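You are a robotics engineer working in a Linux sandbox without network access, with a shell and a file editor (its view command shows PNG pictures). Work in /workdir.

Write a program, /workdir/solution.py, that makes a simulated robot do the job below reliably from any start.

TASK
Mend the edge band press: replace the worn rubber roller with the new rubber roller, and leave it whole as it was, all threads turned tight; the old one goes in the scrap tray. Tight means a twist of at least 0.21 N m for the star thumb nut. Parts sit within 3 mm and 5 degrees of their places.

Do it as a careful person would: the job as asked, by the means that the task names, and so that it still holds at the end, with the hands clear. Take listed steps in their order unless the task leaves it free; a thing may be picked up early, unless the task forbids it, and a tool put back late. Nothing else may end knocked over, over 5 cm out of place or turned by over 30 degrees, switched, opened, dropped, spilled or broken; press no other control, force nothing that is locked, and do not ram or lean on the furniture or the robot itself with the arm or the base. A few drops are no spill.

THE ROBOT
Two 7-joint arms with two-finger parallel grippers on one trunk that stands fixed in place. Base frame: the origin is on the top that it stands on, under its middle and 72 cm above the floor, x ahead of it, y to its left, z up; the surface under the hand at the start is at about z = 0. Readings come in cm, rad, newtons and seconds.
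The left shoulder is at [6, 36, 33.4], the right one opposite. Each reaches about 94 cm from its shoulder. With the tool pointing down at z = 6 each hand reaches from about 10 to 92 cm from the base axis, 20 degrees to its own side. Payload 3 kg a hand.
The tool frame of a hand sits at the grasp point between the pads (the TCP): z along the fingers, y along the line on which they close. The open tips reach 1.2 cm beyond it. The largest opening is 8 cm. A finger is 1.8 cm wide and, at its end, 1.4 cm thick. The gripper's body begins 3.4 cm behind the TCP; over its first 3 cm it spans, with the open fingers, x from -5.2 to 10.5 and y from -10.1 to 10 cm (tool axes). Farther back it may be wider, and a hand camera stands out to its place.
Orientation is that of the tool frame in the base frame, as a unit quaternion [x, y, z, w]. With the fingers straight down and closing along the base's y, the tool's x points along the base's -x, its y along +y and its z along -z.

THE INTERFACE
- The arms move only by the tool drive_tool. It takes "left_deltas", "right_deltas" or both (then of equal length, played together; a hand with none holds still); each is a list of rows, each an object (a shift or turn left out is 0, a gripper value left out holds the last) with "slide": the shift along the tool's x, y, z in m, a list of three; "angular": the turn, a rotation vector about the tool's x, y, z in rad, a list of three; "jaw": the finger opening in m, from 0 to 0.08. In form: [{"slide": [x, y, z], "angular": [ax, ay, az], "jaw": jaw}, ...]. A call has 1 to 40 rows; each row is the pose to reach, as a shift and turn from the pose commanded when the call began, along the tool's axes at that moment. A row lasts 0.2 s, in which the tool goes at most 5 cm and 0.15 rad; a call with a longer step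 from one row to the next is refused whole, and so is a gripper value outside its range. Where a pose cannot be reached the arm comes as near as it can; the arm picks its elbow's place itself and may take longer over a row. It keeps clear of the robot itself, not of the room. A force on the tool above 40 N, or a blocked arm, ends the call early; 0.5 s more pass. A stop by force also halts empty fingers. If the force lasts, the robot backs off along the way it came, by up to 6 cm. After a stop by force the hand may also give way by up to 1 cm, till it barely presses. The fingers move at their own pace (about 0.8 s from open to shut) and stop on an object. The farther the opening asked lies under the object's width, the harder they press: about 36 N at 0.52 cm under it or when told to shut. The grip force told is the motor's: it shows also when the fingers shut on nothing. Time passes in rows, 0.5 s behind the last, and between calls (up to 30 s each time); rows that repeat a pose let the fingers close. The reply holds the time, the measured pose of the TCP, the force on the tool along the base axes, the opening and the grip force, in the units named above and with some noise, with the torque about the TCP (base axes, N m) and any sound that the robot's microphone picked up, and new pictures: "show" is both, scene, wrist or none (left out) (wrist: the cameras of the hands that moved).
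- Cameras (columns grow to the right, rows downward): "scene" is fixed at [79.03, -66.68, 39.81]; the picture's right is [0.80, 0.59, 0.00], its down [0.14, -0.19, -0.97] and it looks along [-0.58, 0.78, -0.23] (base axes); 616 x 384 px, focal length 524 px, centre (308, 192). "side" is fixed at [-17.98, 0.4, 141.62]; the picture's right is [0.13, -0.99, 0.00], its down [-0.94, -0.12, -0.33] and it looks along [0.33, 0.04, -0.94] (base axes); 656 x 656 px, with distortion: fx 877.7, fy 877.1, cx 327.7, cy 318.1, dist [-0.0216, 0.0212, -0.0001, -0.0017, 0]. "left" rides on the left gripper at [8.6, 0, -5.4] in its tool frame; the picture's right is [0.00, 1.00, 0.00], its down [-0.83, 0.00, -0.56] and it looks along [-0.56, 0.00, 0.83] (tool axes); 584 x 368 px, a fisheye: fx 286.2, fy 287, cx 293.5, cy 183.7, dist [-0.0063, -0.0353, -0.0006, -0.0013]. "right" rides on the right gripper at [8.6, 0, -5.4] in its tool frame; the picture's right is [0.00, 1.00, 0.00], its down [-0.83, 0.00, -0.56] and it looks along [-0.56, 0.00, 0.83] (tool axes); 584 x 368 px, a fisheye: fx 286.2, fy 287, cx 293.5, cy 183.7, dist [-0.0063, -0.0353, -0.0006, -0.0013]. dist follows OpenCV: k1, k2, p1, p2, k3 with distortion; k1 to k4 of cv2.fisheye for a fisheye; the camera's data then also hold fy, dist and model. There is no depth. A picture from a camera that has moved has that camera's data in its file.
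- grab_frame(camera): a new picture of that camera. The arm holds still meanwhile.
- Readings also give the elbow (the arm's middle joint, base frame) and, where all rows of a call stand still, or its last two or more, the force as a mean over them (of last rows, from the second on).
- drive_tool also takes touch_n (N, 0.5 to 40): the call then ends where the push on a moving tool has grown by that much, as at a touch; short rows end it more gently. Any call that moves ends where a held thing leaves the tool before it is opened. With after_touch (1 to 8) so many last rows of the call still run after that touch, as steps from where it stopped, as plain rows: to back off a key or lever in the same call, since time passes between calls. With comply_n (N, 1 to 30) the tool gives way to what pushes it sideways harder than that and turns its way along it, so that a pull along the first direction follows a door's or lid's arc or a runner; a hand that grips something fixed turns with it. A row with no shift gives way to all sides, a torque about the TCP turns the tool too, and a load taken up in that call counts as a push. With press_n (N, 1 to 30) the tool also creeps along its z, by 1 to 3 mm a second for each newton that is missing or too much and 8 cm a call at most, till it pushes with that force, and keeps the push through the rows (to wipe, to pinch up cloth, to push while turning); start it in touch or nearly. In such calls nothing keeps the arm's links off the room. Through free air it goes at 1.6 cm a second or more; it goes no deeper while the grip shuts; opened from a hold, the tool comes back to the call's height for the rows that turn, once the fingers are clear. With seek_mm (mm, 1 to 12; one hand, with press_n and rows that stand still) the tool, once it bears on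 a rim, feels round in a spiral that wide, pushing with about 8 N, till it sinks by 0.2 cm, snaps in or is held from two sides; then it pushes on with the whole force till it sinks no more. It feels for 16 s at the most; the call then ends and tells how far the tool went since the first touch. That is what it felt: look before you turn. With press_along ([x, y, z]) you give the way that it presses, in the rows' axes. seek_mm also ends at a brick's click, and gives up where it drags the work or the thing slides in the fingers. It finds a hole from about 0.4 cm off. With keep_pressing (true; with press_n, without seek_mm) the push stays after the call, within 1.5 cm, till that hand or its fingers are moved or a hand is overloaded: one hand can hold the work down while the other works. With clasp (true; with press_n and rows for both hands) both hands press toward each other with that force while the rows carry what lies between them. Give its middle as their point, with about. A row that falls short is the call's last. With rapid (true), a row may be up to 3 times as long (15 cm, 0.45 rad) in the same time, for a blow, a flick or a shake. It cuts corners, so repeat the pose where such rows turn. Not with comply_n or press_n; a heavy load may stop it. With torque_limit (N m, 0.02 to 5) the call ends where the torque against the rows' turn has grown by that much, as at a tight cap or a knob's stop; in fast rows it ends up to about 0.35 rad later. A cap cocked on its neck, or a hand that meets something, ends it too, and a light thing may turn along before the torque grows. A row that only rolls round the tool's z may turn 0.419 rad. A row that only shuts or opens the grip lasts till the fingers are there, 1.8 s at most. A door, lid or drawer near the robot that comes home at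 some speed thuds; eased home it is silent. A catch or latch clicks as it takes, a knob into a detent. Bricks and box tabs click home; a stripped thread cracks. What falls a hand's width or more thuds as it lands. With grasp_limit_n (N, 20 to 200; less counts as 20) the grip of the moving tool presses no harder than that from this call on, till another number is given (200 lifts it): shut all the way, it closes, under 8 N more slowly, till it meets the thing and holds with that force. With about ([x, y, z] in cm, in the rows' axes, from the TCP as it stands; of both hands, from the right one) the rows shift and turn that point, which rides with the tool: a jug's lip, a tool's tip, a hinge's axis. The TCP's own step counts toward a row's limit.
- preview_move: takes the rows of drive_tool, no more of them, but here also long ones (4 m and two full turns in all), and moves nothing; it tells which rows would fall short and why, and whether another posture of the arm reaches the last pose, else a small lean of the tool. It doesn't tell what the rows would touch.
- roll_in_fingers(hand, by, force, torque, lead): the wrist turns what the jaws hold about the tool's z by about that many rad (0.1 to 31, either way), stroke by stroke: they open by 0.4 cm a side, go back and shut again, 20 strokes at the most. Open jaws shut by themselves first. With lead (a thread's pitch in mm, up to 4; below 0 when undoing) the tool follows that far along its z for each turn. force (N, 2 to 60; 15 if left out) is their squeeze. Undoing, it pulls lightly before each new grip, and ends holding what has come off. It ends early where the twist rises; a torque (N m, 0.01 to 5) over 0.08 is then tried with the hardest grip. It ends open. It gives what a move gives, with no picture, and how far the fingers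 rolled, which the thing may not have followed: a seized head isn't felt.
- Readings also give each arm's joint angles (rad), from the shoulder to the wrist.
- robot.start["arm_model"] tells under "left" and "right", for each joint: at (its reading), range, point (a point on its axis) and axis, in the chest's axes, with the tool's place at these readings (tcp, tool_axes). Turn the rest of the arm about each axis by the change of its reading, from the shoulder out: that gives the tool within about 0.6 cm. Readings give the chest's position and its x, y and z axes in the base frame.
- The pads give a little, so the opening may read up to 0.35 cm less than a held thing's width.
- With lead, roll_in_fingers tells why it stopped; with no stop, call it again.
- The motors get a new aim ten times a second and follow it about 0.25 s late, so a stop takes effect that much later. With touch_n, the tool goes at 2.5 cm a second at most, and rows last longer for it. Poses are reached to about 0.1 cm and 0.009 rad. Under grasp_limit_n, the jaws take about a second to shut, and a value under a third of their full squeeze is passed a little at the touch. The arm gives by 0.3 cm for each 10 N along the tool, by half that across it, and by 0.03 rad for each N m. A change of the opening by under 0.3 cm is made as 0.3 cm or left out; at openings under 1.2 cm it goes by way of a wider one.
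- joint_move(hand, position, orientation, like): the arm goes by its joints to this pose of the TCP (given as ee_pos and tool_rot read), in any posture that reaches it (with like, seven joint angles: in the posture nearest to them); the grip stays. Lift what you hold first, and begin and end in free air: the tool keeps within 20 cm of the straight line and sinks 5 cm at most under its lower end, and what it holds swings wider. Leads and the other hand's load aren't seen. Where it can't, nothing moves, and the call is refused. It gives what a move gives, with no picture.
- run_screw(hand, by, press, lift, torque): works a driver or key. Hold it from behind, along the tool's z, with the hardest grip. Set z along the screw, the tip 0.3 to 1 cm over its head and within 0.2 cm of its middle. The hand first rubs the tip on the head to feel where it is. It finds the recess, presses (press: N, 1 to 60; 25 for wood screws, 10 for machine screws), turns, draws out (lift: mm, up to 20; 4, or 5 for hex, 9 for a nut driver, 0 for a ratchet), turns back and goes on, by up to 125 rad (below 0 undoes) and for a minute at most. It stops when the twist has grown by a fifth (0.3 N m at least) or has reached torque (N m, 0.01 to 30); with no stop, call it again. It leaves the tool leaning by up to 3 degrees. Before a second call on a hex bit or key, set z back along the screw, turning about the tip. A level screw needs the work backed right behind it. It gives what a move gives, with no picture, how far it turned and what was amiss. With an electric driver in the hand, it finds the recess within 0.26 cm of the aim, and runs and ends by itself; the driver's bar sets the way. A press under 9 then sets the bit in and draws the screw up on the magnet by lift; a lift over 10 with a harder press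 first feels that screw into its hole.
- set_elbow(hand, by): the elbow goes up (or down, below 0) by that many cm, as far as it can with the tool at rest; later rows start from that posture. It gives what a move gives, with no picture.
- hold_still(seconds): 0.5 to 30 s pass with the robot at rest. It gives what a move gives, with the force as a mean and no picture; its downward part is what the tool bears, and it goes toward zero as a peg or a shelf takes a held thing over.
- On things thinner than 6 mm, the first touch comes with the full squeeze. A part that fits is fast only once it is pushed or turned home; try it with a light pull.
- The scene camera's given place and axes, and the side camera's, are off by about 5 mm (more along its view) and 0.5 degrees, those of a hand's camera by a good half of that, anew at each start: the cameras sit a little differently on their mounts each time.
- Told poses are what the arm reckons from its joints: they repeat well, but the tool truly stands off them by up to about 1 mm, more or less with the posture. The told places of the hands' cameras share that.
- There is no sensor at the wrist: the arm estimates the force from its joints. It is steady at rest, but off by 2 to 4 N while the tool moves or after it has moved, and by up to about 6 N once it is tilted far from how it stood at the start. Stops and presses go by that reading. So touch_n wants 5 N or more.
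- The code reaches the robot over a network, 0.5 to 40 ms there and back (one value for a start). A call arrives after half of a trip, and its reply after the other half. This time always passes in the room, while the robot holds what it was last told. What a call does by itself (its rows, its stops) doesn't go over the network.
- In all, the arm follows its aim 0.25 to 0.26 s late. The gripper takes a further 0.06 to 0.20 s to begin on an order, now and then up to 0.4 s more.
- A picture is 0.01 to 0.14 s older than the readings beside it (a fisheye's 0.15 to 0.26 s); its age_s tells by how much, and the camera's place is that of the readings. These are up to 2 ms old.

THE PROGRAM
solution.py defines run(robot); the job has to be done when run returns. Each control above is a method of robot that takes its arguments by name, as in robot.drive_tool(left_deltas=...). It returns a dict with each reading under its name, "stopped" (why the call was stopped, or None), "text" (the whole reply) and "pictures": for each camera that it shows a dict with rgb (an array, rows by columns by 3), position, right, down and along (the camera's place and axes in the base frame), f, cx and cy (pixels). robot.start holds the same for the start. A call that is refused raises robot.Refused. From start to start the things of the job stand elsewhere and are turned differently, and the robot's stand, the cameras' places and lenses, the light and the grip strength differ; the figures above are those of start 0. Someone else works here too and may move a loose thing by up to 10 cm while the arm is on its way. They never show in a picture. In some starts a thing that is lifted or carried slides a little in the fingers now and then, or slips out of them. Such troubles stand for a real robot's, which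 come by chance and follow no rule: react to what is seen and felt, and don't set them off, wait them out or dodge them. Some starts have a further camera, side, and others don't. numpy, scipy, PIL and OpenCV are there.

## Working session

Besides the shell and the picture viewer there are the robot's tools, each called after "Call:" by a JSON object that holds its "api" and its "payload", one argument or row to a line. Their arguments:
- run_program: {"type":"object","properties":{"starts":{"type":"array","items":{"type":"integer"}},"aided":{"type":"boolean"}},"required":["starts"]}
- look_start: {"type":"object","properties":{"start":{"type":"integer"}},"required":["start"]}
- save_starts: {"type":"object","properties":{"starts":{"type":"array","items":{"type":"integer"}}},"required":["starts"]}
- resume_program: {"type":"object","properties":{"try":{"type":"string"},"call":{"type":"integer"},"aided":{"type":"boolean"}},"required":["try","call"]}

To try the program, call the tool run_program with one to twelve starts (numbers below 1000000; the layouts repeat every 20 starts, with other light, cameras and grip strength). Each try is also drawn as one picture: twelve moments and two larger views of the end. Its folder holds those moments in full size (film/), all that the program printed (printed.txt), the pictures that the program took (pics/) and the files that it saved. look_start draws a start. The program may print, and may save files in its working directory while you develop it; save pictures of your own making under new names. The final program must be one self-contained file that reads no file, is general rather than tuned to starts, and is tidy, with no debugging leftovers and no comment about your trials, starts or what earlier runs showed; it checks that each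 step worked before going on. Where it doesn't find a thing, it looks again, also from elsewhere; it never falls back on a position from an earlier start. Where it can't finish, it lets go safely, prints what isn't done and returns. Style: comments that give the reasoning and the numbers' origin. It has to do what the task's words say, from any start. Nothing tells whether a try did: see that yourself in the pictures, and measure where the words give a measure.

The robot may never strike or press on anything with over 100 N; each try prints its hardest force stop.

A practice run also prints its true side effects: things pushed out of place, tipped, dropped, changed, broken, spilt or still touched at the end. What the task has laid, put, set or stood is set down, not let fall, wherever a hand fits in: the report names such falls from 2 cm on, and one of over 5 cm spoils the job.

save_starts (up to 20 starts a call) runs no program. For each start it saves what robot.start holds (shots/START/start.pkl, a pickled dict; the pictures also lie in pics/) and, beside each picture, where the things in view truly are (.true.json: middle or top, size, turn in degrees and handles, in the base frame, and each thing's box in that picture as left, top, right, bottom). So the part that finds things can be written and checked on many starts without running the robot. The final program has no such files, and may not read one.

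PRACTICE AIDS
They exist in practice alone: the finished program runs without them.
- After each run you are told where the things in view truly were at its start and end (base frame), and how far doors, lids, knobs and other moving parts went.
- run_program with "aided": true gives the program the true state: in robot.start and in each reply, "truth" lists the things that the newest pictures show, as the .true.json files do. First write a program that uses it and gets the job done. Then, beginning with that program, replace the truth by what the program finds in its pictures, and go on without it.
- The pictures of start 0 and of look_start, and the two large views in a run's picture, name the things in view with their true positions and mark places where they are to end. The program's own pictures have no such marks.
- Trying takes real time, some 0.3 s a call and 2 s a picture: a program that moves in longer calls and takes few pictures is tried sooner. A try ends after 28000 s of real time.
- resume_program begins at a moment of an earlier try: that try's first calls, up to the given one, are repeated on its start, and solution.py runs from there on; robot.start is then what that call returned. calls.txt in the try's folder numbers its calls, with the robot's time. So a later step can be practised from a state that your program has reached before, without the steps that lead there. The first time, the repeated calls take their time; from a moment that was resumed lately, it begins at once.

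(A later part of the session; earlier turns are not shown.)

Call:
{"api": "run_program", "payload": {
  "starts": [120,121,122,123,134,135,136,137,138,139,150,153],
  "aided": false
}}

```text
start 120: the program ran to its end; ended at 1463 s after 835 calls; force stops 1, the hardest at 40 N; side effects: none; picture: runs/049_start120/film.png
truly, at the start (base frame, cm): steel roller middle [22.9, 13.0, 6.8], turned -90.0 degrees; steel roller middle [22.9, 3.0, 6.8], turned -90.0 degrees; new rubber roller middle [15.7, -11.3, 3.8], turned 124.0 degrees; brass collar middle [22.9, 8.0, 8.8], turned -90.0 degrees; roller yoke middle [22.9, 8.0, 9.8], turned -90.0 degrees; spacer sleeve middle [22.9, 17.8, 11.1], turned -90.0 degrees; spacer sleeve middle [22.9, -1.8, 11.1], turned -90.0 degrees; finger guard middle [22.9, 8.0, 12.3], turned -90.0 degrees; star thumb nut middle [22.9, 17.8, 13.6], turned -90.0 degrees; star thumb nut middle [22.9, -1.8, 13.6], turned -90.0 degrees; worn rubber roller middle [22.9, 8.0, 6.2], turned -90.0 degrees; scrap top [23.9, -24.0, 2.2], turned -90.0 degrees; hinge leaflet middle [59.4, -14.5, 13.3], turned -90.0 degrees; lid middle [76.0, 6.0, 23.6], turned 70.0 degrees; press leaflet middle [59.4, 30.5, 13.3], turned -90.0 degrees; white spirit bottle middle [76.0, 6.0, 12.2], turned 70.0 degrees
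truly, at the end (base frame, cm): steel roller middle [22.9, 13.0, 6.8], turned -90.0 degrees; steel roller middle [22.9, 3.0, 6.8], turned -90.0 degrees; new rubber roller middle [22.8, 7.9, 6.2], turned 104.0 degrees; brass collar middle [22.9, 8.0, 8.8], turned -70.0 degrees; roller yoke middle [22.8, 8.0, 9.8], turned -90.0 degrees; spacer sleeve middle [22.9, 17.8, 11.1], turned -79.0 degrees; spacer sleeve middle [22.9, -1.9, 11.1], turned -157.0 degrees; finger guard middle [22.8, 7.9, 12.3], turned -90.0 degrees; star thumb nut middle [22.9, 17.8, 13.6], turned -112.0 degrees; star thumb nut middle [22.9, -1.8, 13.6], turned -152.0 degrees; worn rubber roller middle [23.9, -24.1, 4.2], turned -85.0 degrees; scrap top [23.9, -24.0, 2.2], turned -90.0 degrees
Trying again, as the worn roller slipped out of the fingers.
Trying again, as the fingers did not close on the worn roller as they should.
Trying again, as the worn roller slipped out of the fingers.
The press is mended, and the worn roller is in the scrap tray.

start 121: the program ran to its end; ended at 1218 s after 684 calls; force stops 0; side effects: none; picture: runs/049_start121/film.png
truly, at the start (base frame, cm): steel roller middle [22.9, 23.0, 6.8], turned -90.0 degrees; steel roller middle [22.9, 13.0, 6.8], turned -90.0 degrees; new rubber roller middle [19.9, -1.0, 3.8], turned -90.0 degrees; brass collar middle [22.9, 18.0, 8.8], turned -90.0 degrees; roller yoke middle [22.9, 18.0, 9.8], turned -90.0 degrees; spacer sleeve middle [22.9, 27.8, 11.1], turned -90.0 degrees; finger guard middle [22.9, 18.0, 12.3], turned -90.0 degrees; star thumb nut middle [22.9, 27.8, 13.6], turned -90.0 degrees; star thumb nut middle [22.9, 8.2, 13.6], turned -90.0 degrees; worn rubber roller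 middle [22.9, 18.0, 6.2], turned -90.0 degrees; scrap top [23.9, -14.0, 2.2], turned -90.0 degrees; press leaflet middle [59.4, 40.5, 13.3], turned -90.0 degrees; lid middle [76.0, 16.0, 23.6], turned 70.0 degrees; hinge leaflet middle [59.4, -4.5, 13.3], turned -90.0 degrees; white spirit bottle middle [76.0, 16.0, 12.2], turned 70.0 degrees; press job board middle [31.9, 18.0, 1.9], turned -90.0 degrees
truly, at the end (base frame, cm): steel roller middle [22.9, 23.0, 6.8], turned -90.0 degrees; steel roller middle [22.9, 13.0, 6.8], turned -90.0 degrees; new rubber roller middle [23.0, 18.0, 6.2], turned -110.0 degrees; brass collar middle [22.9, 17.9, 8.8], turned -139.0 degrees; roller yoke middle [23.0, 18.0, 9.8], turned -90.0 degrees; spacer sleeve middle [23.0, 8.1, 11.1], turned -63.0 degrees; finger guard middle [22.9, 17.9, 12.3], turned -90.0 degrees; star thumb nut middle [22.9, 27.8, 13.6], turned -143.0 degrees; star thumb nut middle [22.9, 8.2, 13.6], turned -106.0 degrees; worn rubber roller middle [23.9, -13.9, 4.2], turned -79.0 degrees; scrap top [23.9, -14.0, 2.2], turned -90.0 degrees; lid middle [76.0, 16.0, 23.6], turned 70.0 degrees
Trying again, as the finger guard slipped out of the fingers.
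The press is mended, and the worn roller is in the scrap tray.

start 122: the program ran to its end; ended at 1253 s after 711 calls; force stops 0; side effects: none; picture: runs/049_start122/film.png
truly, at the start (base frame, cm): steel roller middle [27.9, 18.0, 6.8], turned -90.0 degrees; steel roller middle [27.9, 8.0, 6.8], turned -90.0 degrees; new rubber roller middle [19.8, -5.6, 3.8], turned -106.0 degrees; brass collar middle [27.9, 13.0, 8.8], turned -90.0 degrees; roller yoke middle [27.9, 13.0, 9.8], turned -90.0 degrees; finger guard middle [27.9, 13.0, 12.3], turned -90.0 degrees; star thumb nut middle [27.9, 22.8, 13.6], turned -90.0 degrees; star thumb nut middle [27.9, 3.2, 13.6], turned -90.0 degrees; worn rubber roller middle [27.9, 13.0, 6.2], turned -90.0 degrees; scrap top [28.9, -19.0, 2.2], turned -90.0 degrees; press leaflet middle [64.4, 35.5, 13.3], turned -90.0 degrees; hinge leaflet middle [64.4, -9.5, 13.3], turned -90.0 degrees; lid middle [81.0, 11.0, 23.6], turned 70.0 degrees; white spirit bottle middle [81.0, 11.0, 12.2], turned 70.0 degrees
truly, at the end (base frame, cm): steel roller middle [27.9, 17.9, 6.8], turned -90.0 degrees; steel roller middle [27.9, 7.9, 6.8], turned -90.0 degrees; new rubber roller middle [27.8, 13.0, 6.2], turned -84.0 degrees; brass collar middle [27.9, 13.0, 8.8], turned -75.0 degrees; roller yoke middle [27.8, 13.0, 9.8], turned -90.0 degrees; spacer sleeve middle [27.8, 3.2, 11.1], turned -19.0 degrees; finger guard middle [27.8, 13.0, 12.3], turned -90.0 degrees; star thumb nut middle [27.9, 22.7, 13.6], turned -29.0 degrees; star thumb nut middle [27.8, 3.1, 13.6], turned -3.0 degrees; worn rubber roller middle [28.8, -19.4, 4.2], turned -101.0 degrees; scrap top [28.9, -19.0, 2.2], turned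 -90.0 degrees
Trying again, as the yoke slipped out of the fingers.
Trying again, as the star nut slipped out of the fingers.
The press is mended, and the worn roller is in the scrap tray.

start 123: the program ran to its end; ended at 1195 s after 639 calls; force stops 0; side effects: none; picture: runs/049_start123/film.png
truly, at the start (base frame, cm): steel roller middle [22.9, 23.0, 6.8], turned -90.0 degrees; steel roller middle [22.9, 13.0, 6.8], turned -90.0 degrees; new rubber roller middle [22.9, -3.7, 3.8], turned 96.0 degrees; brass collar middle [22.9, 18.0, 8.8], turned -90.0 degrees; roller yoke middle [22.9, 18.0, 9.8], turned -90.0 degrees; spacer sleeve middle [22.9, 8.2, 11.1], turned -90.0 degrees; finger guard middle [22.9, 18.0, 12.3], turned -90.0 degrees; star thumb nut middle [22.9, 27.8, 13.6], turned -90.0 degrees; star thumb nut middle [22.9, 8.2, 13.6], turned -90.0 degrees; worn rubber roller middle [22.9, 18.0, 6.2], turned -90.0 degrees; scrap top [23.9, -14.0, 2.2], turned -90.0 degrees; lid middle [76.0, 16.0, 23.6], turned 70.0 degrees; hinge leaflet middle [59.4, -4.5, 13.3], turned -90.0 degrees; press leaflet middle [59.4, 40.5, 13.3], turned -90.0 degrees; white spirit bottle middle [76.0, 16.0, 12.2], turned 70.0 degrees; press job board middle [31.9, 18.0, 1.9], turned -90.0 degrees
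truly, at the end (base frame, cm): steel roller middle [22.9, 23.0, 6.8], turned -90.0 degrees; steel roller middle [22.9, 13.0, 6.8], turned -90.0 degrees; new rubber roller middle [23.0, 18.0, 6.2], turned 115.0 degrees; brass collar middle [22.9, 18.0, 8.8], turned -90.0 degrees; roller yoke middle [23.0, 18.0, 9.8], turned -90.0 degrees; spacer sleeve middle [22.9, 8.2, 11.1], turned -19.0 degrees; finger guard middle [23.0, 18.0, 12.3], turned -90.0 degrees; star thumb nut middle [23.0, 27.8, 13.6], turned -57.0 degrees; star thumb nut middle [22.9, 8.2, 13.6], turned 5.0 degrees; worn rubber roller middle [24.0, -13.9, 4.2], turned -110.0 degrees; scrap top [23.9, -14.0, 2.2], turned -90.0 degrees; lid middle [76.0, 16.0, 23.6], turned 70.0 degrees
The press is mended, and the worn roller is in the scrap tray.

start 134: the program ran to its end; ended at 1197 s after 659 calls; force stops 0; side effects: none; picture: runs/049_start134/film.png
truly, at the start (base frame, cm): steel roller middle [27.9, 18.0, 6.8], turned -90.0 degrees; steel roller middle [27.9, 8.0, 6.8], turned -90.0 degrees; new rubber roller middle [28.2, -3.7, 3.8], turned -73.0 degrees; brass collar middle [27.9, 13.0, 8.8], turned -90.0 degrees; roller yoke middle [27.9, 13.0, 9.8], turned -90.0 degrees; spacer sleeve middle [27.9, 22.8, 11.1], turned -90.0 degrees; spacer sleeve middle [27.9, 3.2, 11.1], turned -90.0 degrees; finger guard middle [27.9, 13.0, 12.3], turned -90.0 degrees; star thumb nut middle [27.9, 22.8, 13.6], turned -90.0 degrees; star thumb nut middle [27.9, 3.2, 13.6], turned -90.0 degrees; worn rubber roller middle [27.9, 13.0, 6.2], turned -90.0 degrees; scrap top [28.9, -19.0, 2.2], turned -90.0 degrees; hinge leaflet middle [64.4, -9.5, 13.3], turned -90.0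 degrees; press leaflet middle [64.7, 37.4, 13.3], turned -90.0 degrees; lid middle [81.0, 11.0, 23.6], turned 70.0 degrees; press job board middle [36.9, 13.0, 1.9], turned -90.0 degrees
truly, at the end (base frame, cm): steel roller middle [27.9, 18.0, 6.8], turned -90.0 degrees; steel roller middle [27.9, 8.0, 6.8], turned -90.0 degrees; new rubber roller middle [27.9, 13.0, 6.2], turned -94.0 degrees; brass collar middle [27.9, 13.0, 8.8], turned -56.0 degrees; roller yoke middle [28.0, 12.9, 9.8], turned -90.0 degrees; spacer sleeve middle [27.9, 22.8, 11.1], turned -79.0 degrees; spacer sleeve middle [27.9, 3.1, 11.1], turned -150.0 degrees; finger guard middle [28.0, 13.0, 12.3], turned -90.0 degrees; star thumb nut middle [27.9, 22.8, 13.6], turned -115.0 degrees; star thumb nut middle [27.9, 3.2, 13.6], turned -146.0 degrees; worn rubber roller middle [28.7, -19.2, 4.2], turned -81.0 degrees; scrap top [29.0, -19.1, 2.2], turned -90.0 degrees
The press is mended, and the worn roller is in the scrap tray.

start 135: the program ran to its end; ended at 1165 s after 650 calls; force stops 0; side effects: none; picture: runs/049_start135/film.png
truly, at the start (base frame, cm): steel roller middle [27.9, 18.0, 6.8], turned -90.0 degrees; steel roller middle [27.9, 8.0, 6.8], turned -90.0 degrees; new rubber roller middle [36.3, -3.7, 3.8], turned -101.0 degrees; brass collar middle [27.9, 13.0, 8.8], turned -90.0 degrees; roller yoke middle [27.9, 13.0, 9.8], turned -90.0 degrees; spacer sleeve middle [27.9, 22.8, 11.1], turned -90.0 degrees; spacer sleeve middle [27.9, 3.2, 11.1], turned -90.0 degrees; finger guard middle [27.9, 13.0, 12.3], turned -90.0 degrees; star thumb nut middle [27.9, 22.8, 13.6], turned -90.0 degrees; star thumb nut middle [27.9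, 3.2, 13.6], turned -90.0 degrees; worn rubber roller middle [27.9, 13.0, 6.2], turned -90.0 degrees; scrap top [28.9, -19.0, 2.2], turned -90.0 degrees; hinge leaflet middle [64.4, -9.5, 13.3], turned -90.0 degrees; lid middle [81.0, 11.0, 23.6], turned 70.0 degrees; white spirit bottle middle [81.0, 11.0, 12.2], turned 70.0 degrees; press leaflet middle [64.4, 35.5, 13.3], turned -90.0 degrees
truly, at the end (base frame, cm): steel roller middle [27.8, 18.0, 6.8], turned -90.0 degrees; steel roller middle [27.8, 8.0, 6.8], turned -90.0 degrees; new rubber roller middle [27.9, 13.0, 6.2], turned -81.0 degrees; brass collar middle [27.8, 13.0, 8.8], turned 127.0 degrees; roller yoke middle [27.8, 13.1, 9.8], turned -90.0 degrees; spacer sleeve middle [27.9, 22.8, 11.1], turned -93.0 degrees; spacer sleeve middle [27.8, 3.2, 11.1], turned -51.0 degrees; finger guard middle [27.8, 13.1, 12.3], turned -90.0 degrees; star thumb nut middle [27.8, 22.8, 13.6], turned -138.0 degrees; star thumb nut middle [27.8, 3.2, 13.6], turned -15.0 degrees; worn rubber roller middle [29.1, -19.2, 4.2], turned -80.0 degrees; scrap top [28.9, -19.0, 2.2], turned -90.0 degrees
The press is mended, and the worn roller is in the scrap tray.

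start 136: the program ran to its end; ended at 1234 s after 706 calls; force stops 0; side effects: none; picture: runs/049_start136/film.png
truly, at the start (base frame, cm): steel roller middle [27.9, 18.0, 6.8], turned -90.0 degrees; steel roller middle [27.9, 8.0, 6.8], turned -90.0 degrees; new rubber roller middle [30.6, -5.4, 3.8], turned 41.0 degrees; brass collar middle [27.9, 13.0, 8.8], turned -90.0 degrees; roller yoke middle [27.9, 13.0, 9.8], turned -90.0 degrees; spacer sleeve middle [27.9, 22.8, 11.1], turned -90.0 degrees; spacer sleeve middle [27.9, 3.2, 11.1], turned -90.0 degrees; finger guard middle [27.9, 13.0, 12.3], turned -90.0 degrees; star thumb nut middle [27.9, 22.8, 13.6], turned -90.0 degrees; star thumb nut middle [27.9, 3.2, 13.6], turned -90.0 degrees; worn rubber roller middle [27.9, 13.0, 6.2], turned -90.0 degrees; scrap top [28.9, -19.0, 2.2], turned -90.0 degrees; press leaflet middle [64.4, 35.5, 13.3], turned -90.0 degrees; hinge leaflet middle [64.4, -9.5, 13.3], turned -90.0 degrees; lid middle [81.0, 11.0, 23.6], turned 70.0 degrees; white spirit bottle middle [81.0, 11.0, 12.2], turned 70.0 degrees
truly, at the end (base frame, cm): steel roller middle [27.8, 17.9, 6.8], turned -90.0 degrees; steel roller middle [27.8, 7.9, 6.8], turned -90.0 degrees; new rubber roller middle [27.8, 12.9, 6.2], turned 23.0 degrees; brass collar middle [27.8, 12.9, 8.8], turned -141.0 degrees; roller yoke middle [27.8, 12.9, 9.8], turned -90.0 degrees; spacer sleeve middle [27.8, 22.7, 11.1], turned -72.0 degrees; spacer sleeve middle [27.8, 3.1, 11.1], turned -19.0 degrees; finger guard middle [27.8, 12.9, 12.3], turned -90.0 degrees; star thumb nut middle [27.8, 22.7, 13.6], turned -72.0 degrees; star thumb nut middle [27.9, 3.1, 13.6],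 turned -111.0 degrees; worn rubber roller middle [29.0, -18.8, 4.2], turned -110.0 degrees; scrap top [28.9, -19.1, 2.2], turned -90.0 degrees
Trying again, as the fingers did not close on the brass collar as they should.
Trying again, as the brass collar slipped out of the fingers.
The press is mended, and the worn roller is in the scrap tray.

start 137: the program ran to its end; ended at 1387 s after 801 calls; force stops 0; side effects: none; picture: runs/049_start137/film.png
truly, at the start (base frame, cm): steel roller middle [27.9, 8.0, 6.8], turned -90.0 degrees; steel roller middle [27.9, -2.0, 6.8], turned -90.0 degrees; new rubber roller middle [34.1, -18.3, 3.8], turned -110.0 degrees; brass collar middle [27.9, 3.0, 8.8], turned -90.0 degrees; roller yoke middle [27.9, 3.0, 9.8], turned -90.0 degrees; finger guard middle [27.9, 3.0, 12.3], turned -90.0 degrees; star thumb nut middle [27.9, 12.8, 13.6], turned -90.0 degrees; star thumb nut middle [27.9, -6.8, 13.6], turned -90.0 degrees; worn rubber roller middle [27.9, 3.0, 6.2], turned -90.0 degrees; scrap top [21.1, -22.6, 2.2], turned 146.0 degrees; press leaflet middle [64.4, 25.5, 13.3], turned -90.0 degrees; hinge leaflet middle [64.4, -19.5, 13.3], turned -90.0 degrees; lid middle [81.0, 1.0, 23.6], turned 70.0 degrees; white spirit bottle middle [81.0, 1.0, 12.2], turned 70.0 degrees; rough pine batten middle [86.0, -33.2, 1.4], turned 90.0 degrees; press job board middle [36.9, 3.0, 1.9], turned -90.0 degrees
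truly, at the end (base frame, cm): steel roller middle [27.8, 8.0, 6.8], turned -90.0 degrees; steel roller middle [27.8, -2.0, 6.8], turned -90.0 degrees; new rubber roller middle [27.8, 3.0, 6.2], turned -89.0 degrees; brass collar middle [27.9, 3.1, 8.8], turned 5.0 degrees; roller yoke middle [27.8, 3.0, 9.8], turned -90.0 degrees; finger guard middle [27.8, 3.1, 12.3], turned -90.0 degrees; star thumb nut middle [27.8, 12.8, 13.6], turned -164.0 degrees; star thumb nut middle [27.8, -6.8, 13.6], turned -98.0 degrees; worn rubber roller middle [21.2, -22.4, 4.2], turned -132.0 degrees; scrap top [21.1, -22.6, 2.2], turned 146.0 degrees
Trying again, as the fingers did not close on the worn roller as they should.
Trying again, as the yoke slipped out of the fingers.
The press is mended, and the worn roller is in the scrap tray.

start 138: the program ran to its end; ended at 1188 s after 665 calls; force stops 0; side effects: none; picture: runs/049_start138/film.png
truly, at the start (base frame, cm): steel roller middle [27.9, 18.0, 6.8], turned -90.0 degrees; steel roller middle [27.9, 8.0, 6.8], turned -90.0 degrees; new rubber roller middle [27.8, -3.2, 3.8], turned 88.0 degrees; brass collar middle [27.9, 13.0, 8.8], turned -90.0 degrees; roller yoke middle [27.9, 13.0, 9.8], turned -90.0 degrees; spacer sleeve middle [27.9, 3.2, 11.1], turned -90.0 degrees; finger guard middle [27.9, 13.0, 12.3], turned -90.0 degrees; star thumb nut middle [27.9, 22.8, 13.6], turned -90.0 degrees; star thumb nut middle [27.9, 3.2, 13.6], turned -90.0 degrees; worn rubber roller middle [27.9, 13.0, 6.2], turned -90.0 degrees; scrap top [28.9, -19.0, 2.2], turned -90.0 degrees; hinge leaflet middle [64.4, -9.5, 13.3], turned -90.0 degrees; lid middle [81.0, 11.0, 23.6], turned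 70.0 degrees; press leaflet middle [64.4, 35.5, 13.3], turned -90.0 degrees; press job board middle [36.9, 13.0, 1.9], turned -90.0 degrees; white spirit bottle middle [81.0, 11.0, 12.2], turned 70.0 degrees
truly, at the end (base frame, cm): steel roller middle [27.8, 18.0, 6.8], turned -90.0 degrees; steel roller middle [27.8, 8.0, 6.8], turned -90.0 degrees; new rubber roller middle [27.8, 13.0, 6.2], turned 109.0 degrees; brass collar middle [27.8, 13.0, 8.8], turned -56.0 degrees; roller yoke middle [27.8, 13.0, 9.8], turned -90.0 degrees; spacer sleeve middle [27.8, 3.2, 11.1], turned -40.0 degrees; finger guard middle [27.8, 12.9, 12.3], turned -90.0 degrees; star thumb nut middle [27.8, 22.8, 13.6], turned -167.0 degrees; star thumb nut middle [27.8, 3.2, 13.6], turned -5.0 degrees; worn rubber roller middle [28.9, -18.7, 4.2], turned -110.0 degrees; scrap top [28.9, -19.1, 2.2], turned -90.0 degrees
truly, parts that move: clamp screw turns from 0 (shut) to 1080 (open) degrees: 0 at the start, 0 to 0 on the way, 0 at the end
The press is mended, and the worn roller is in the scrap tray.

start 139: the program ran to its end; ended at 1221 s after 677 calls; force stops 0; side effects: none; picture: runs/049_start139/film.png
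truly, at the start (base frame, cm): steel roller middle [27.9, 18.0, 6.8], turned -90.0 degrees; steel roller middle [27.9, 8.0, 6.8], turned -90.0 degrees; new rubber roller middle [15.9, -12.2, 2.1], turned -92.0 degrees; brass collar middle [27.9, 13.0, 8.8], turned -90.0 degrees; roller yoke middle [27.9, 13.0, 9.8], turned -90.0 degrees; spacer sleeve middle [27.9, 3.2, 11.1], turned -90.0 degrees; finger guard middle [27.9, 13.0, 12.3], turned -90.0 degrees; star thumb nut middle [27.9, 22.8, 13.6], turned -90.0 degrees; star thumb nut middle [27.9, 3.2, 13.6], turned -90.0 degrees; worn rubber roller middle [27.9, 13.0, 6.2], turned -90.0 degrees; scrap top [28.9, -19.0, 2.2], turned -90.0 degrees; hinge leaflet middle [64.4, -9.5, 13.3], turned -90.0 degrees; lid middle [81.0, 11.0, 23.6], turned 70.0 degrees; press leaflet middle [64.4, 35.5, 13.3], turned -90.0 degrees; press job board middle [36.9, 13.0, 1.9], turned -90.0 degrees; press base middle [27.4, 13.0, 7.8], turned -90.0 degrees
truly, at the end (base frame, cm): steel roller middle [27.9, 18.0, 6.8], turned -90.0 degrees; steel roller middle [27.9, 8.0, 6.8], turned -90.0 degrees; new rubber roller middle [27.9, 13.0, 6.2], turned -55.0 degrees; brass collar middle [27.9, 13.0, 8.8], turned 81.0 degrees; roller yoke middle [27.8, 13.1, 9.8], turned -90.0 degrees; spacer sleeve middle [27.9, 3.2, 11.1], turned -70.0 degrees; finger guard middle [27.9, 13.0, 12.3], turned -90.0 degrees; star thumb nut middle [27.9, 22.8, 13.6], turned -115.0 degrees; star thumb nut middle [27.9, 3.2, 13.6], turned -144.0 degrees; worn rubber roller middle [29.6, -19.4, 4.2], turned -80.0 degrees; scrap top [28.9, -19.1, 2.2], turned -90.0 degrees
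truly, parts that move: clamp screw turns from 0 (shut) to 1080 (open) degrees: 0 at the start, 0 to 0 on the way, 0 at the end
The press is mended, and the worn roller is in the scrap tray.

start 150: the program ran to its end; ended at 1214 s after 691 calls; force stops 0; side effects: none; picture: runs/049_start150/film.png
truly, at the start (base frame, cm): steel roller middle [27.9, 18.0, 6.8], turned -90.0 degrees; steel roller middle [27.9, 8.0, 6.8], turned -90.0 degrees; new rubber roller middle [22.8, -9.0, 3.8], turned -108.0 degrees; brass collar middle [27.9, 13.0, 8.8], turned -90.0 degrees; roller yoke middle [27.9, 13.0, 9.8], turned -90.0 degrees; spacer sleeve middle [27.9, 22.8, 11.1], turned -90.0 degrees; spacer sleeve middle [27.9, 3.2, 11.1], turned -90.0 degrees; finger guard middle [27.9, 13.0, 12.3], turned -90.0 degrees; star thumb nut middle [27.9, 22.8, 13.6], turned -90.0 degrees; star thumb nut middle [27.9, 3.2, 13.6], turned -90.0 degrees; worn rubber roller middle [27.9, 13.0, 6.2], turned -90.0 degrees; scrap top [28.9, -19.0, 2.2], turned -90.0 degrees; lid middle [81.0, 11.0, 23.6], turned 70.0 degrees; hinge leaflet middle [64.4, -9.5, 13.3], turned -90.0 degrees; white spirit bottle middle [81.0, 11.0, 12.2], turned 70.0 degrees; press leaflet middle [64.4, 35.5, 13.3], turned -90.0 degrees
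truly, at the end (base frame, cm): steel roller middle [27.9, 18.0, 6.8], turned -90.0 degrees; steel roller middle [27.9, 8.0, 6.8], turned -90.0 degrees; new rubber roller middle [27.9, 12.9, 6.2], turned -52.0 degrees; brass collar middle [27.9, 12.9, 8.8], turned -91.0 degrees; roller yoke middle [28.0, 13.0, 9.8], turned -90.0 degrees; spacer sleeve middle [27.9, 22.8, 11.1], turned -90.0 degrees; spacer sleeve middle [27.9, 3.2, 11.1], turned -61.0 degrees; finger guard middle [28.0, 13.0, 12.3], turned -90.0 degrees; star thumb nut middle [27.9, 22.8, 13.6], turned -37.0 degrees; star thumb nut middle [27.9, 3.2, 13.6], turned -107.0 degrees; worn rubber roller middle [28.8, -19.2, 4.2], turned -91.0 degrees; scrap top [29.0, -19.0, 2.2], turned -90.0 degrees
Trying again, as the new roller slipped out of the fingers.
The press is mended, and the worn roller is in the scrap tray.

start 153: the program ran to its end; ended at 1057 s after 584 calls; force stops 0; side effects: none; picture: runs/049_start153/film.png
truly, at the start (base frame, cm): steel roller middle [27.9, 28.0, 6.8], turned -90.0 degrees; steel roller middle [27.9, 18.0, 6.8], turned -90.0 degrees; new rubber roller middle [37.1, 18.8, 3.8], turned -66.0 degrees; brass collar middle [27.9, 23.0, 8.8], turned -90.0 degrees; roller yoke middle [27.9, 23.0, 9.8], turned -90.0 degrees; spacer sleeve middle [27.9, 13.2, 11.1], turned -90.0 degrees; finger guard middle [27.9, 23.0, 12.3], turned -90.0 degrees; star thumb nut middle [27.9, 32.8, 13.6], turned -90.0 degrees; star thumb nut middle [27.9, 13.2, 13.6], turned -90.0 degrees; worn rubber roller middle [27.9, 23.0, 6.2], turned -90.0 degrees; scrap top [28.9, -9.0, 2.2], turned -90.0 degrees; hinge leaflet middle [64.4, 0.5, 13.3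], turned -90.0 degrees; press leaflet middle [64.4, 45.5, 13.3], turned -90.0 degrees; lid middle [81.0, 21.0, 23.6], turned 70.0 degrees; white spirit bottle middle [81.0, 21.0, 12.2], turned 70.0 degrees; scrap tray middle [28.9, -9.0, 3.6], turned -90.0 degrees
truly, at the end (base frame, cm): steel roller middle [27.9, 28.0, 6.8], turned -90.0 degrees; steel roller middle [27.9, 18.0, 6.8], turned -90.0 degrees; new rubber roller middle [27.9, 22.9, 6.2], turned 35.0 degrees; brass collar middle [27.9, 23.0, 8.8], turned -90.0 degrees; roller yoke middle [27.9, 22.9, 9.8], turned -90.0 degrees; spacer sleeve middle [27.8, 13.2, 11.1], turned -82.0 degrees; finger guard middle [27.8, 23.0, 12.3], turned -90.0 degrees; star thumb nut middle [27.9, 32.8, 13.6], turned -47.0 degrees; star thumb nut middle [27.9, 13.2, 13.6], turned -125.0 degrees; worn rubber roller middle [29.0, -9.0, 4.2], turned -120.0 degrees; scrap top [28.9, -9.0, 2.2], turned -90.0 degrees; lid middle [81.0, 21.0, 23.6], turned 70.0 degrees
The press is mended, and the worn roller is in the scrap tray.
```

```bash
cd /workdir && cp solution.py dev/final_049.py; cat dev/ends.py; python dev/ends.py 049
```

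```text
import sys,glob
from PIL import Image, ImageDraw
ds=sorted(glob.glob(f'/workdir/runs/{sys.argv[1]}_start*'))
W,H=560,250
sheet=Image.new('RGB',(W*2,H*((len(ds)+1)//2)))
for i,d in enumerate(ds):
    im=Image.open(sorted(glob.glob(d+'/film/*.png'))[-1]).convert('RGB').crop((160,185,440,310)).resize((W,H),Image.LANCZOS)
    ImageDraw.Draw(im).text((4,4),d.split('_')[-1],fill=(255,255,0))
    sheet.paste(im,(i%2*W,i//2*H))
sheet.save('/tmp/ends.png')
```

View /tmp/ends.png

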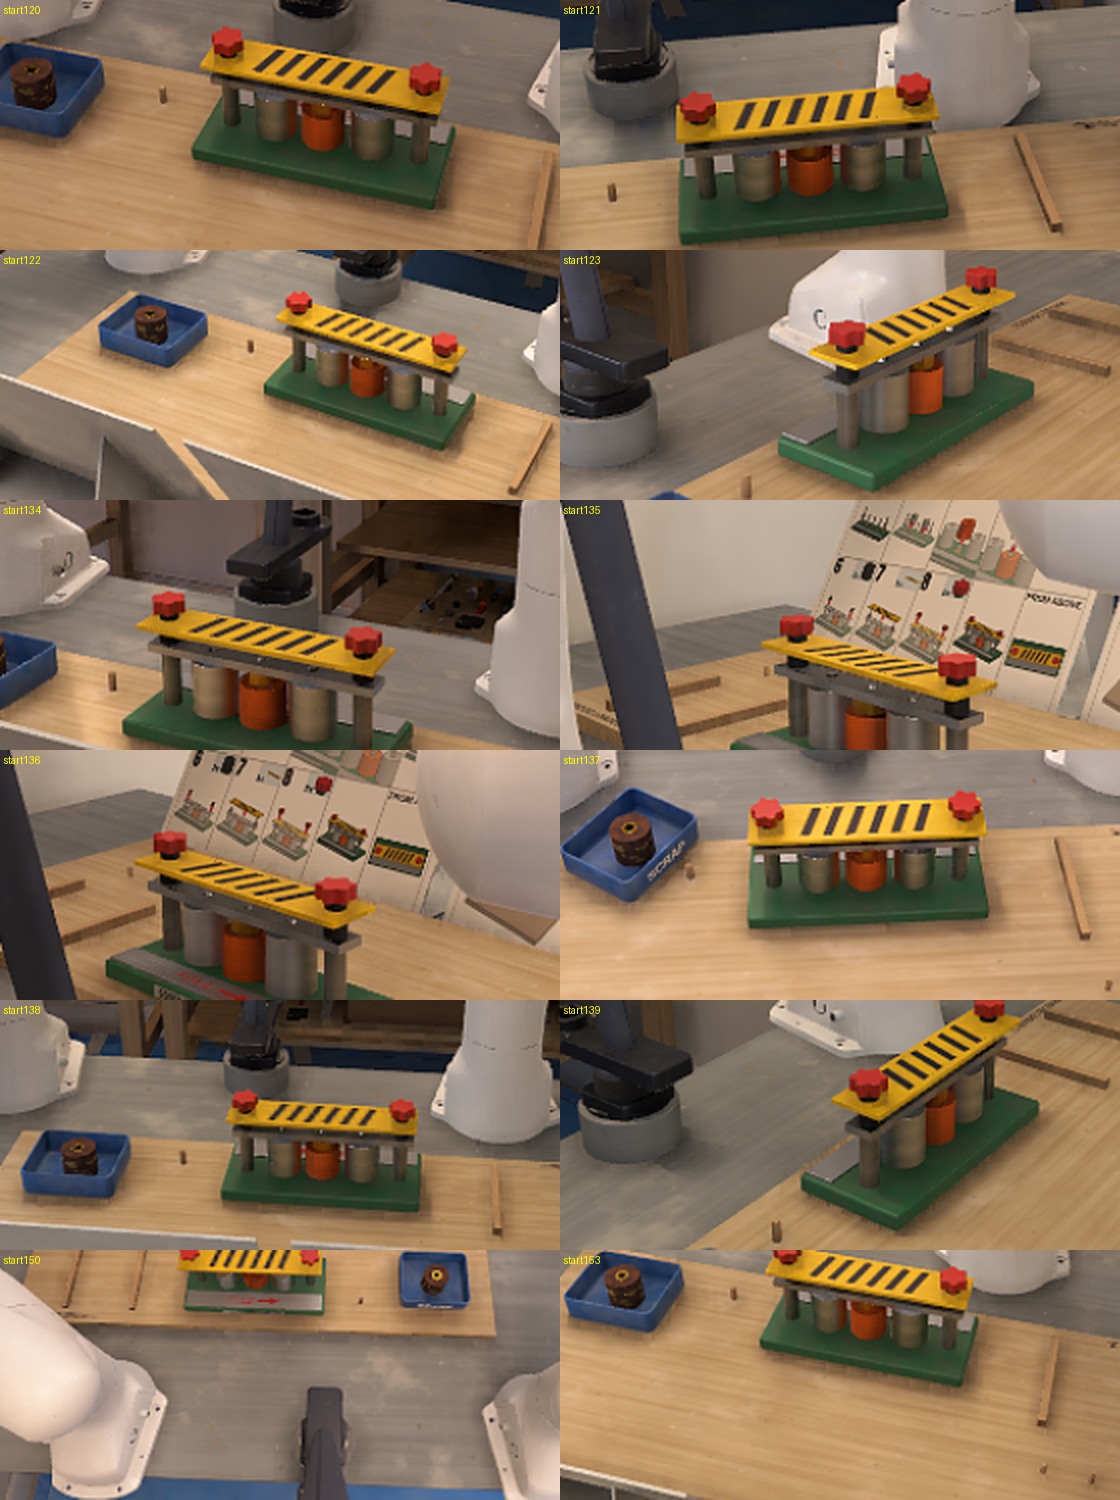

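Call:
{"api": "run_program", "payload": {
  "starts": [144,145,146,147,148,149,151,152],
  "aided": false
}}

```text
start 144: the program ran to its end; ended at 1187 s after 668 calls; force stops 0; side effects: none; picture: runs/050_start144/film.png
truly, at the start (base frame, cm): steel roller middle [27.9, 13.0, 6.8], turned -90.0 degrees; steel roller middle [27.9, 3.0, 6.8], turned -90.0 degrees; new rubber roller middle [32.5, -12.5, 3.8], turned -171.0 degrees; brass collar middle [27.9, 8.0, 8.8], turned -90.0 degrees; roller yoke middle [27.9, 8.0, 9.8], turned -90.0 degrees; spacer sleeve middle [27.9, 17.8, 11.1], turned -90.0 degrees; spacer sleeve middle [27.9, -1.8, 11.1], turned -90.0 degrees; finger guard middle [27.9, 8.0, 12.3], turned -90.0 degrees; star thumb nut middle [27.9, 17.8, 13.6], turned -90.0 degrees; star thumb nut middle [27.9, -1.8, 13.6], turned -90.0 degrees; worn rubber roller middle [27.9, 8.0, 6.2], turned -90.0 degrees; scrap top [28.9, -24.0, 2.2], turned -90.0 degrees; hinge leaflet middle [64.4, -14.5, 13.3], turned -90.0 degrees; press leaflet middle [64.4, 30.5, 13.3], turned -90.0 degrees; scrap tray middle [28.9, -24.0, 3.6], turned -90.0 degrees; lid middle [81.0, 6.0, 23.6], turned 70.0 degrees
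truly, at the end (base frame, cm): steel roller middle [27.9, 12.9, 6.8], turned -90.0 degrees; steel roller middle [27.9, 3.0, 6.8], turned -90.0 degrees; new rubber roller middle [27.8, 8.0, 6.2], turned -156.0 degrees; brass collar middle [27.9, 8.0, 8.8], turned -90.0 degrees; roller yoke middle [27.9, 8.0, 9.8], turned -90.0 degrees; spacer sleeve middle [27.9, 17.8, 11.1], turned -100.0 degrees; spacer sleeve middle [27.9, -1.9, 11.1], turned -80.0 degrees; finger guard middle [27.8, 8.0, 12.3], turned -90.0 degrees; star thumb nut middle [27.9, 17.8, 13.6], turned 174.0 degrees; star thumb nut middle [27.9, -1.8, 13.6], turned 2.0 degrees; worn rubber roller middle [29.4, -24.0, 4.2], turned -80.0 degrees; scrap top [28.9, -24.0, 2.2], turned -90.0 degrees
Trying again, as the fingers did not close on the new roller as they should.
The press is mended, and the worn roller is in the scrap tray.

start 145: the program ran to its end; ended at 1158 s after 638 calls; force stops 0; side effects: none; picture: runs/050_start145/film.png
truly, at the start (base frame, cm): steel roller middle [27.9, 18.0, 6.8], turned -90.0 degrees; steel roller middle [27.9, 8.0, 6.8], turned -90.0 degrees; new rubber roller middle [20.7, -8.2, 3.8], turned -132.0 degrees; brass collar middle [27.9, 13.0, 8.8], turned -90.0 degrees; roller yoke middle [27.9, 13.0, 9.8], turned -90.0 degrees; spacer sleeve middle [27.9, 22.8, 11.1], turned -90.0 degrees; spacer sleeve middle [27.9, 3.2, 11.1], turned -90.0 degrees; finger guard middle [27.9, 13.0, 12.3], turned -90.0 degrees; star thumb nut middle [27.9, 22.8, 13.6], turned -90.0 degrees; star thumb nut middle [27.9, 3.2, 13.6], turned -90.0 degrees; worn rubber roller middle [27.9, 13.0, 6.2], turned -90.0 degrees; scrap top [28.9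, -19.0, 2.2], turned -90.0 degrees; hinge leaflet middle [64.4, -9.5, 13.3], turned -90.0 degrees; press leaflet middle [64.4, 35.5, 13.3], turned -90.0 degrees; lid middle [81.0, 11.0, 23.6], turned 70.0 degrees; scrap tray middle [28.9, -19.0, 3.6], turned -90.0 degrees
truly, at the end (base frame, cm): steel roller middle [28.0, 18.0, 6.8], turned -90.0 degrees; steel roller middle [27.9, 8.0, 6.8], turned -90.0 degrees; new rubber roller middle [28.0, 13.0, 6.2], turned -152.0 degrees; brass collar middle [27.9, 12.9, 8.8], turned -85.0 degrees; roller yoke middle [28.0, 12.9, 9.8], turned -90.0 degrees; spacer sleeve middle [28.0, 22.8, 11.1], turned -91.0 degrees; spacer sleeve middle [27.9, 3.2, 11.1], turned -90.0 degrees; finger guard middle [28.0, 13.0, 12.3], turned -90.0 degrees; star thumb nut middle [28.0, 22.8, 13.6], turned -75.0 degrees; star thumb nut middle [27.9, 3.2, 13.6], turned 2.0 degrees; worn rubber roller middle [29.1, -19.0, 4.2], turned -100.0 degrees; scrap top [28.9, -19.0, 2.2], turned -90.0 degrees
The press is mended, and the worn roller is in the scrap tray.

start 146: the program ran to its end; ended at 1130 s after 612 calls; force stops 0; side effects: none; picture: runs/050_start146/film.png
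truly, at the start (base frame, cm): steel roller middle [22.9, 23.0, 6.8], turned -90.0 degrees; steel roller middle [22.9, 13.0, 6.8], turned -90.0 degrees; new rubber roller middle [15.1, 1.4, 3.8], turned 167.0 degrees; brass collar middle [22.9, 18.0, 8.8], turned -90.0 degrees; roller yoke middle [22.9, 18.0, 9.8], turned -90.0 degrees; spacer sleeve middle [22.9, 27.8, 11.1], turned -90.0 degrees; spacer sleeve middle [22.9, 8.2, 11.1], turned -90.0 degrees; finger guard middle [22.9, 18.0, 12.3], turned -90.0 degrees; star thumb nut middle [22.9, 27.8, 13.6], turned -90.0 degrees; star thumb nut middle [22.9, 8.2, 13.6], turned -90.0 degrees; worn rubber roller middle [22.9, 18.0, 6.2], turned -90.0 degrees; scrap top [27.2, -7.4, 2.2], turned 51.0 degrees; lid middle [76.0, 16.0, 23.6], turned 70.0 degrees; hinge leaflet middle [59.4, -4.5, 13.3], turned -90.0 degrees; white spirit bottle middle [76.0, 16.0, 12.2], turned 70.0 degrees; press leaflet middle [59.4, 40.5, 13.3], turned -90.0 degrees
truly, at the end (base frame, cm): steel roller middle [22.9, 23.0, 6.8], turned -90.0 degrees; steel roller middle [22.9, 13.0, 6.8], turned -90.0 degrees; new rubber roller middle [22.9, 18.0, 6.2], turned 177.0 degrees; brass collar middle [22.9, 18.1, 8.8], turned -73.0 degrees; roller yoke middle [22.8, 18.0, 9.8], turned -90.0 degrees; spacer sleeve middle [22.9, 27.9, 11.1], turned -40.0 degrees; spacer sleeve middle [22.9, 8.2, 11.1], turned -90.0 degrees; finger guard middle [22.9, 18.1, 12.3], turned -90.0 degrees; star thumb nut middle [22.9, 27.8, 13.6], turned -58.0 degrees; star thumb nut middle [22.9, 8.2, 13.6], turned -87.0 degrees; worn rubber roller middle [27.2, -7.3, 4.2], turned -50.0 degrees; scrap top [27.2, -7.3, 2.2], turned 51.0 degrees; lid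 middle [76.0, 16.0, 23.6], turned 70.0 degrees
Trying again, as the yoke slipped out of the fingers.
The press is mended, and the worn roller is in the scrap tray.

start 147: the program ran to its end; ended at 1230 s after 690 calls; force stops 0; side effects: none; picture: runs/050_start147/film.png
truly, at the start (base frame, cm): steel roller middle [27.9, 8.0, 6.8], turned -90.0 degrees; steel roller middle [27.9, -2.0, 6.8], turned -90.0 degrees; new rubber roller middle [15.2, -18.4, 2.2], turned 94.0 degrees; roller yoke middle [27.9, 3.0, 9.8], turned -90.0 degrees; finger guard middle [27.9, 3.0, 12.3], turned -90.0 degrees; star thumb nut middle [27.9, 12.8, 13.6], turned -90.0 degrees; star thumb nut middle [27.9, -6.8, 13.6], turned -90.0 degrees; worn rubber roller middle [27.9, 3.0, 6.2], turned -90.0 degrees; scrap top [29.9, -21.3, 2.2], turned 6.0 degrees; hinge leaflet middle [64.4, -19.5, 13.3], turned -90.0 degrees; lid middle [81.0, 1.0, 23.6], turned 70.0 degrees; press leaflet middle [64.4, 25.5, 13.3], turned -90.0 degrees; rough pine batten middle [86.0, -33.2, 1.4], turned 90.0 degrees; white spirit bottle middle [81.0, 1.0, 12.2], turned 70.0 degrees; press job board middle [36.9, 3.0, 1.9], turned -90.0 degrees
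truly, at the end (base frame, cm): steel roller middle [27.9, 8.0, 6.8], turned -90.0 degrees; steel roller middle [27.9, -2.0, 6.8], turned -90.0 degrees; new rubber roller middle [27.9, 3.0, 6.2], turned 95.0 degrees; roller yoke middle [27.9, 3.0, 9.8], turned -90.0 degrees; finger guard middle [27.9, 3.0, 12.3], turned -90.0 degrees; star thumb nut middle [27.9, 12.8, 13.6], turned -21.0 degrees; star thumb nut middle [27.9, -6.8, 13.6], turned 148.0 degrees; worn rubber roller middle [29.9, -21.4, 4.2], turned -100.0 degrees; scrap top [29.9, -21.4, 2.2], turned 6.0 degrees
The press is mended, and the worn roller is in the scrap tray.

start 148: the program ran to its end; ended at 1174 s after 663 calls; force stops 0; side effects: none; picture: runs/050_start148/film.png
truly, at the start (base frame, cm): steel roller middle [27.9, 18.0, 6.8], turned -90.0 degrees; steel roller middle [27.9, 8.0, 6.8], turned -90.0 degrees; new rubber roller middle [26.1, -8.3, 3.8], turned -45.0 degrees; brass collar middle [27.9, 13.0, 8.8], turned -90.0 degrees; roller yoke middle [27.9, 13.0, 9.8], turned -90.0 degrees; finger guard middle [27.9, 13.0, 12.3], turned -90.0 degrees; star thumb nut middle [27.9, 22.8, 13.6], turned -90.0 degrees; star thumb nut middle [27.9, 3.2, 13.6], turned -90.0 degrees; worn rubber roller middle [27.9, 13.0, 6.2], turned -90.0 degrees; scrap top [28.9, -19.0, 2.2], turned -90.0 degrees; hinge leaflet middle [64.4, -9.5, 13.3], turned -90.0 degrees; press leaflet middle [64.4, 35.5, 13.3], turned -90.0 degrees; lid middle [81.0, 11.0, 23.6], turned 70.0 degrees; scrap tray middle [28.9, -19.0, 3.6], turned -90.0 degrees
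truly, at the end (base frame, cm): steel roller middle [27.9, 18.0, 6.8], turned -90.0 degrees; steel roller middle [27.9, 8.0, 6.8], turned -90.0 degrees; new rubber roller middle [27.8, 13.0, 6.2], turned -66.0 degrees; brass collar middle [27.9, 13.0, 8.8], turned -150.0 degrees; roller yoke middle [27.9, 13.0, 9.8], turned -90.0 degrees; spacer sleeve middle [27.9, 3.2, 11.1], turned -61.0 degrees; finger guard middle [27.9, 13.1, 12.3], turned -90.0 degrees; star thumb nut middle [27.9, 22.8, 13.6], turned -145.0 degrees; star thumb nut middle [27.9, 3.2, 13.6], turned -110.0 degrees; worn rubber roller middle [28.8, -19.3, 4.2], turned -71.0 degrees; scrap top [28.9, -19.0, 2.2], turned -90.0 degrees
Trying again, as the yoke slipped out of the fingers.
The press is mended, and the worn roller is in the scrap tray.

start 149: the program ran to its end; ended at 1159 s after 650 calls; force stops 0; side effects: none; picture: runs/050_start149/film.png
truly, at the start (base frame, cm): steel roller middle [22.9, 23.0, 6.8], turned -90.0 degrees; steel roller middle [22.9, 13.0, 6.8], turned -90.0 degrees; new rubber roller middle [27.5, -2.9, 3.8], turned -19.0 degrees; brass collar middle [22.9, 18.0, 8.8], turned -90.0 degrees; roller yoke middle [22.9, 18.0, 9.8], turned -90.0 degrees; spacer sleeve middle [22.9, 27.8, 11.1], turned -90.0 degrees; spacer sleeve middle [22.9, 8.2, 11.1], turned -90.0 degrees; finger guard middle [22.9, 18.0, 12.3], turned -90.0 degrees; star thumb nut middle [22.9, 27.8, 13.6], turned -90.0 degrees; star thumb nut middle [22.9, 8.2, 13.6], turned -90.0 degrees; worn rubber roller middle [22.9, 18.0, 6.2], turned -90.0 degrees; scrap top [23.9, -14.0, 2.2], turned -90.0 degrees; hinge leaflet middle [59.4, -4.5, 13.3], turned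 -90.0 degrees; lid middle [76.0, 16.0, 23.6], turned 70.0 degrees; press leaflet middle [59.4, 40.5, 13.3], turned -90.0 degrees; white spirit bottle middle [76.0, 16.0, 12.2], turned 70.0 degrees
truly, at the end (base frame, cm): steel roller middle [22.9, 23.0, 6.8], turned -90.0 degrees; steel roller middle [22.9, 13.0, 6.8], turned -90.0 degrees; new rubber roller middle [22.9, 18.0, 6.2], turned -38.0 degrees; brass collar middle [22.9, 18.0, 8.8], turned -91.0 degrees; roller yoke middle [22.9, 18.0, 9.8], turned -90.0 degrees; spacer sleeve middle [22.9, 27.7, 11.1], turned -90.0 degrees; spacer sleeve middle [22.9, 8.2, 11.1], turned -79.0 degrees; finger guard middle [22.9, 18.0, 12.3], turned -90.0 degrees; star thumb nut middle [22.9, 27.8, 13.6], turned 180.0 degrees; star thumb nut middle [22.9, 8.2, 13.6], turned -106.0 degrees; worn rubber roller middle [24.3, -14.1, 4.2], turned -121.0 degrees; scrap top [23.9, -14.0, 2.2], turned -90.0 degrees; lid middle [76.0, 16.0, 23.6], turned 70.0 degrees
The press is mended, and the worn roller is in the scrap tray.

start 151: the program ran to its end; ended at 1205 s after 679 calls; force stops 0; side effects: none; picture: runs/050_start151/film.png
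truly, at the start (base frame, cm): steel roller middle [27.9, 18.0, 6.8], turned -90.0 degrees; steel roller middle [27.9, 8.0, 6.8], turned -90.0 degrees; new rubber roller middle [29.9, -4.7, 3.8], turned -95.0 degrees; brass collar middle [27.9, 13.0, 8.8], turned -90.0 degrees; roller yoke middle [27.9, 13.0, 9.8], turned -90.0 degrees; spacer sleeve middle [27.9, 22.8, 11.1], turned -90.0 degrees; spacer sleeve middle [27.9, 3.2, 11.1], turned -90.0 degrees; finger guard middle [27.9, 13.0, 12.3], turned -90.0 degrees; star thumb nut middle [27.9, 22.8, 13.6], turned -90.0 degrees; star thumb nut middle [27.9, 3.2, 13.6], turned -90.0 degrees; worn rubber roller middle [27.9, 13.0, 6.2], turned -90.0 degrees; scrap top [28.9, -19.0, 2.2], turned -90.0 degrees; hinge leaflet middle [64.4, -9.5, 13.3], turned -90.0 degrees; lid middle [81.0, 11.0, 23.6], turned 70.0 degrees; press leaflet middle [64.4, 35.5, 13.3], turned -90.0 degrees; scrap tray middle [28.9, -19.0, 3.6], turned -90.0 degrees
truly, at the end (base frame, cm): steel roller middle [27.9, 18.0, 6.8], turned -90.0 degrees; steel roller middle [27.9, 8.0, 6.8], turned -90.0 degrees; new rubber roller middle [27.8, 13.0, 6.2], turned -75.0 degrees; brass collar middle [27.9, 13.1, 8.8], turned 0.0 degrees; roller yoke middle [27.8, 13.1, 9.8], turned -90.0 degrees; spacer sleeve middle [27.8, 22.9, 11.1], turned -93.0 degrees; spacer sleeve middle [27.9, 3.2, 11.1], turned -56.0 degrees; finger guard middle [27.8, 13.1, 12.3], turned -90.0 degrees; star thumb nut middle [27.9, 22.8, 13.6], turned -147.0 degrees; star thumb nut middle [27.9, 3.2, 13.6], turned -112.0 degrees; worn rubber roller middle [29.3, -19.3, 4.2], turned -89.0 degrees; scrap top [28.9, -19.0, 2.2], turned -90.0 degrees
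Trying again, as the worn roller slipped out of the fingers.
The press is mended, and the worn roller is in the scrap tray.

start 152: the program ran to its end; ended at 1167 s after 648 calls; force stops 0; side effects: none; picture: runs/050_start152/film.png
truly, at the start (base frame, cm): steel roller middle [27.9, 18.0, 6.8], turned -90.0 degrees; steel roller middle [27.9, 8.0, 6.8], turned -90.0 degrees; new rubber roller middle [33.3, -4.7, 3.8], turned 143.0 degrees; brass collar middle [27.9, 13.0, 8.8], turned -90.0 degrees; roller yoke middle [27.9, 13.0, 9.8], turned -90.0 degrees; spacer sleeve middle [27.9, 22.8, 11.1], turned -90.0 degrees; spacer sleeve middle [27.9, 3.2, 11.1], turned -90.0 degrees; finger guard middle [27.9, 13.0, 12.3], turned -90.0 degrees; star thumb nut middle [27.9, 22.8, 13.6], turned -90.0 degrees; star thumb nut middle [27.9, 3.2, 13.6], turned -90.0 degrees; worn rubber roller middle [27.9, 13.0, 6.2], turned -90.0 degrees; scrap top [28.9, -19.0, 2.2], turned -90.0 degrees; press leaflet middle [64.4, 35.5, 13.3], turned -90.0 degrees; hinge leaflet middle [64.4, -9.5, 13.3], turned -90.0 degrees; lid middle [81.0, 11.0, 23.6], turned 70.0 degrees; scrap tray middle [28.9, -19.0, 3.6], turned -90.0 degrees
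truly, at the end (base frame, cm): steel roller middle [27.9, 17.9, 6.8], turned -90.0 degrees; steel roller middle [27.9, 7.9, 6.8], turned -90.0 degrees; new rubber roller middle [27.9, 12.9, 6.2], turned 122.0 degrees; brass collar middle [27.9, 13.0, 8.8], turned -43.0 degrees; roller yoke middle [27.9, 13.0, 9.8], turned -90.0 degrees; spacer sleeve middle [27.9, 22.7, 11.1], turned -70.0 degrees; spacer sleeve middle [27.9, 3.2, 11.1], turned -122.0 degrees; finger guard middle [27.9, 13.0, 12.3], turned -90.0 degrees; star thumb nut middle [27.9, 22.7, 13.6], turned 125.0 degrees; star thumb nut middle [27.9, 3.1, 13.6], turned -86.0 degrees; worn rubber roller middle [28.9, -19.1, 4.2], turned -90.0 degrees; scrap top [28.9, -19.1, 2.2], turned -90.0 degrees
The press is mended, and the worn roller is in the scrap tray.
```

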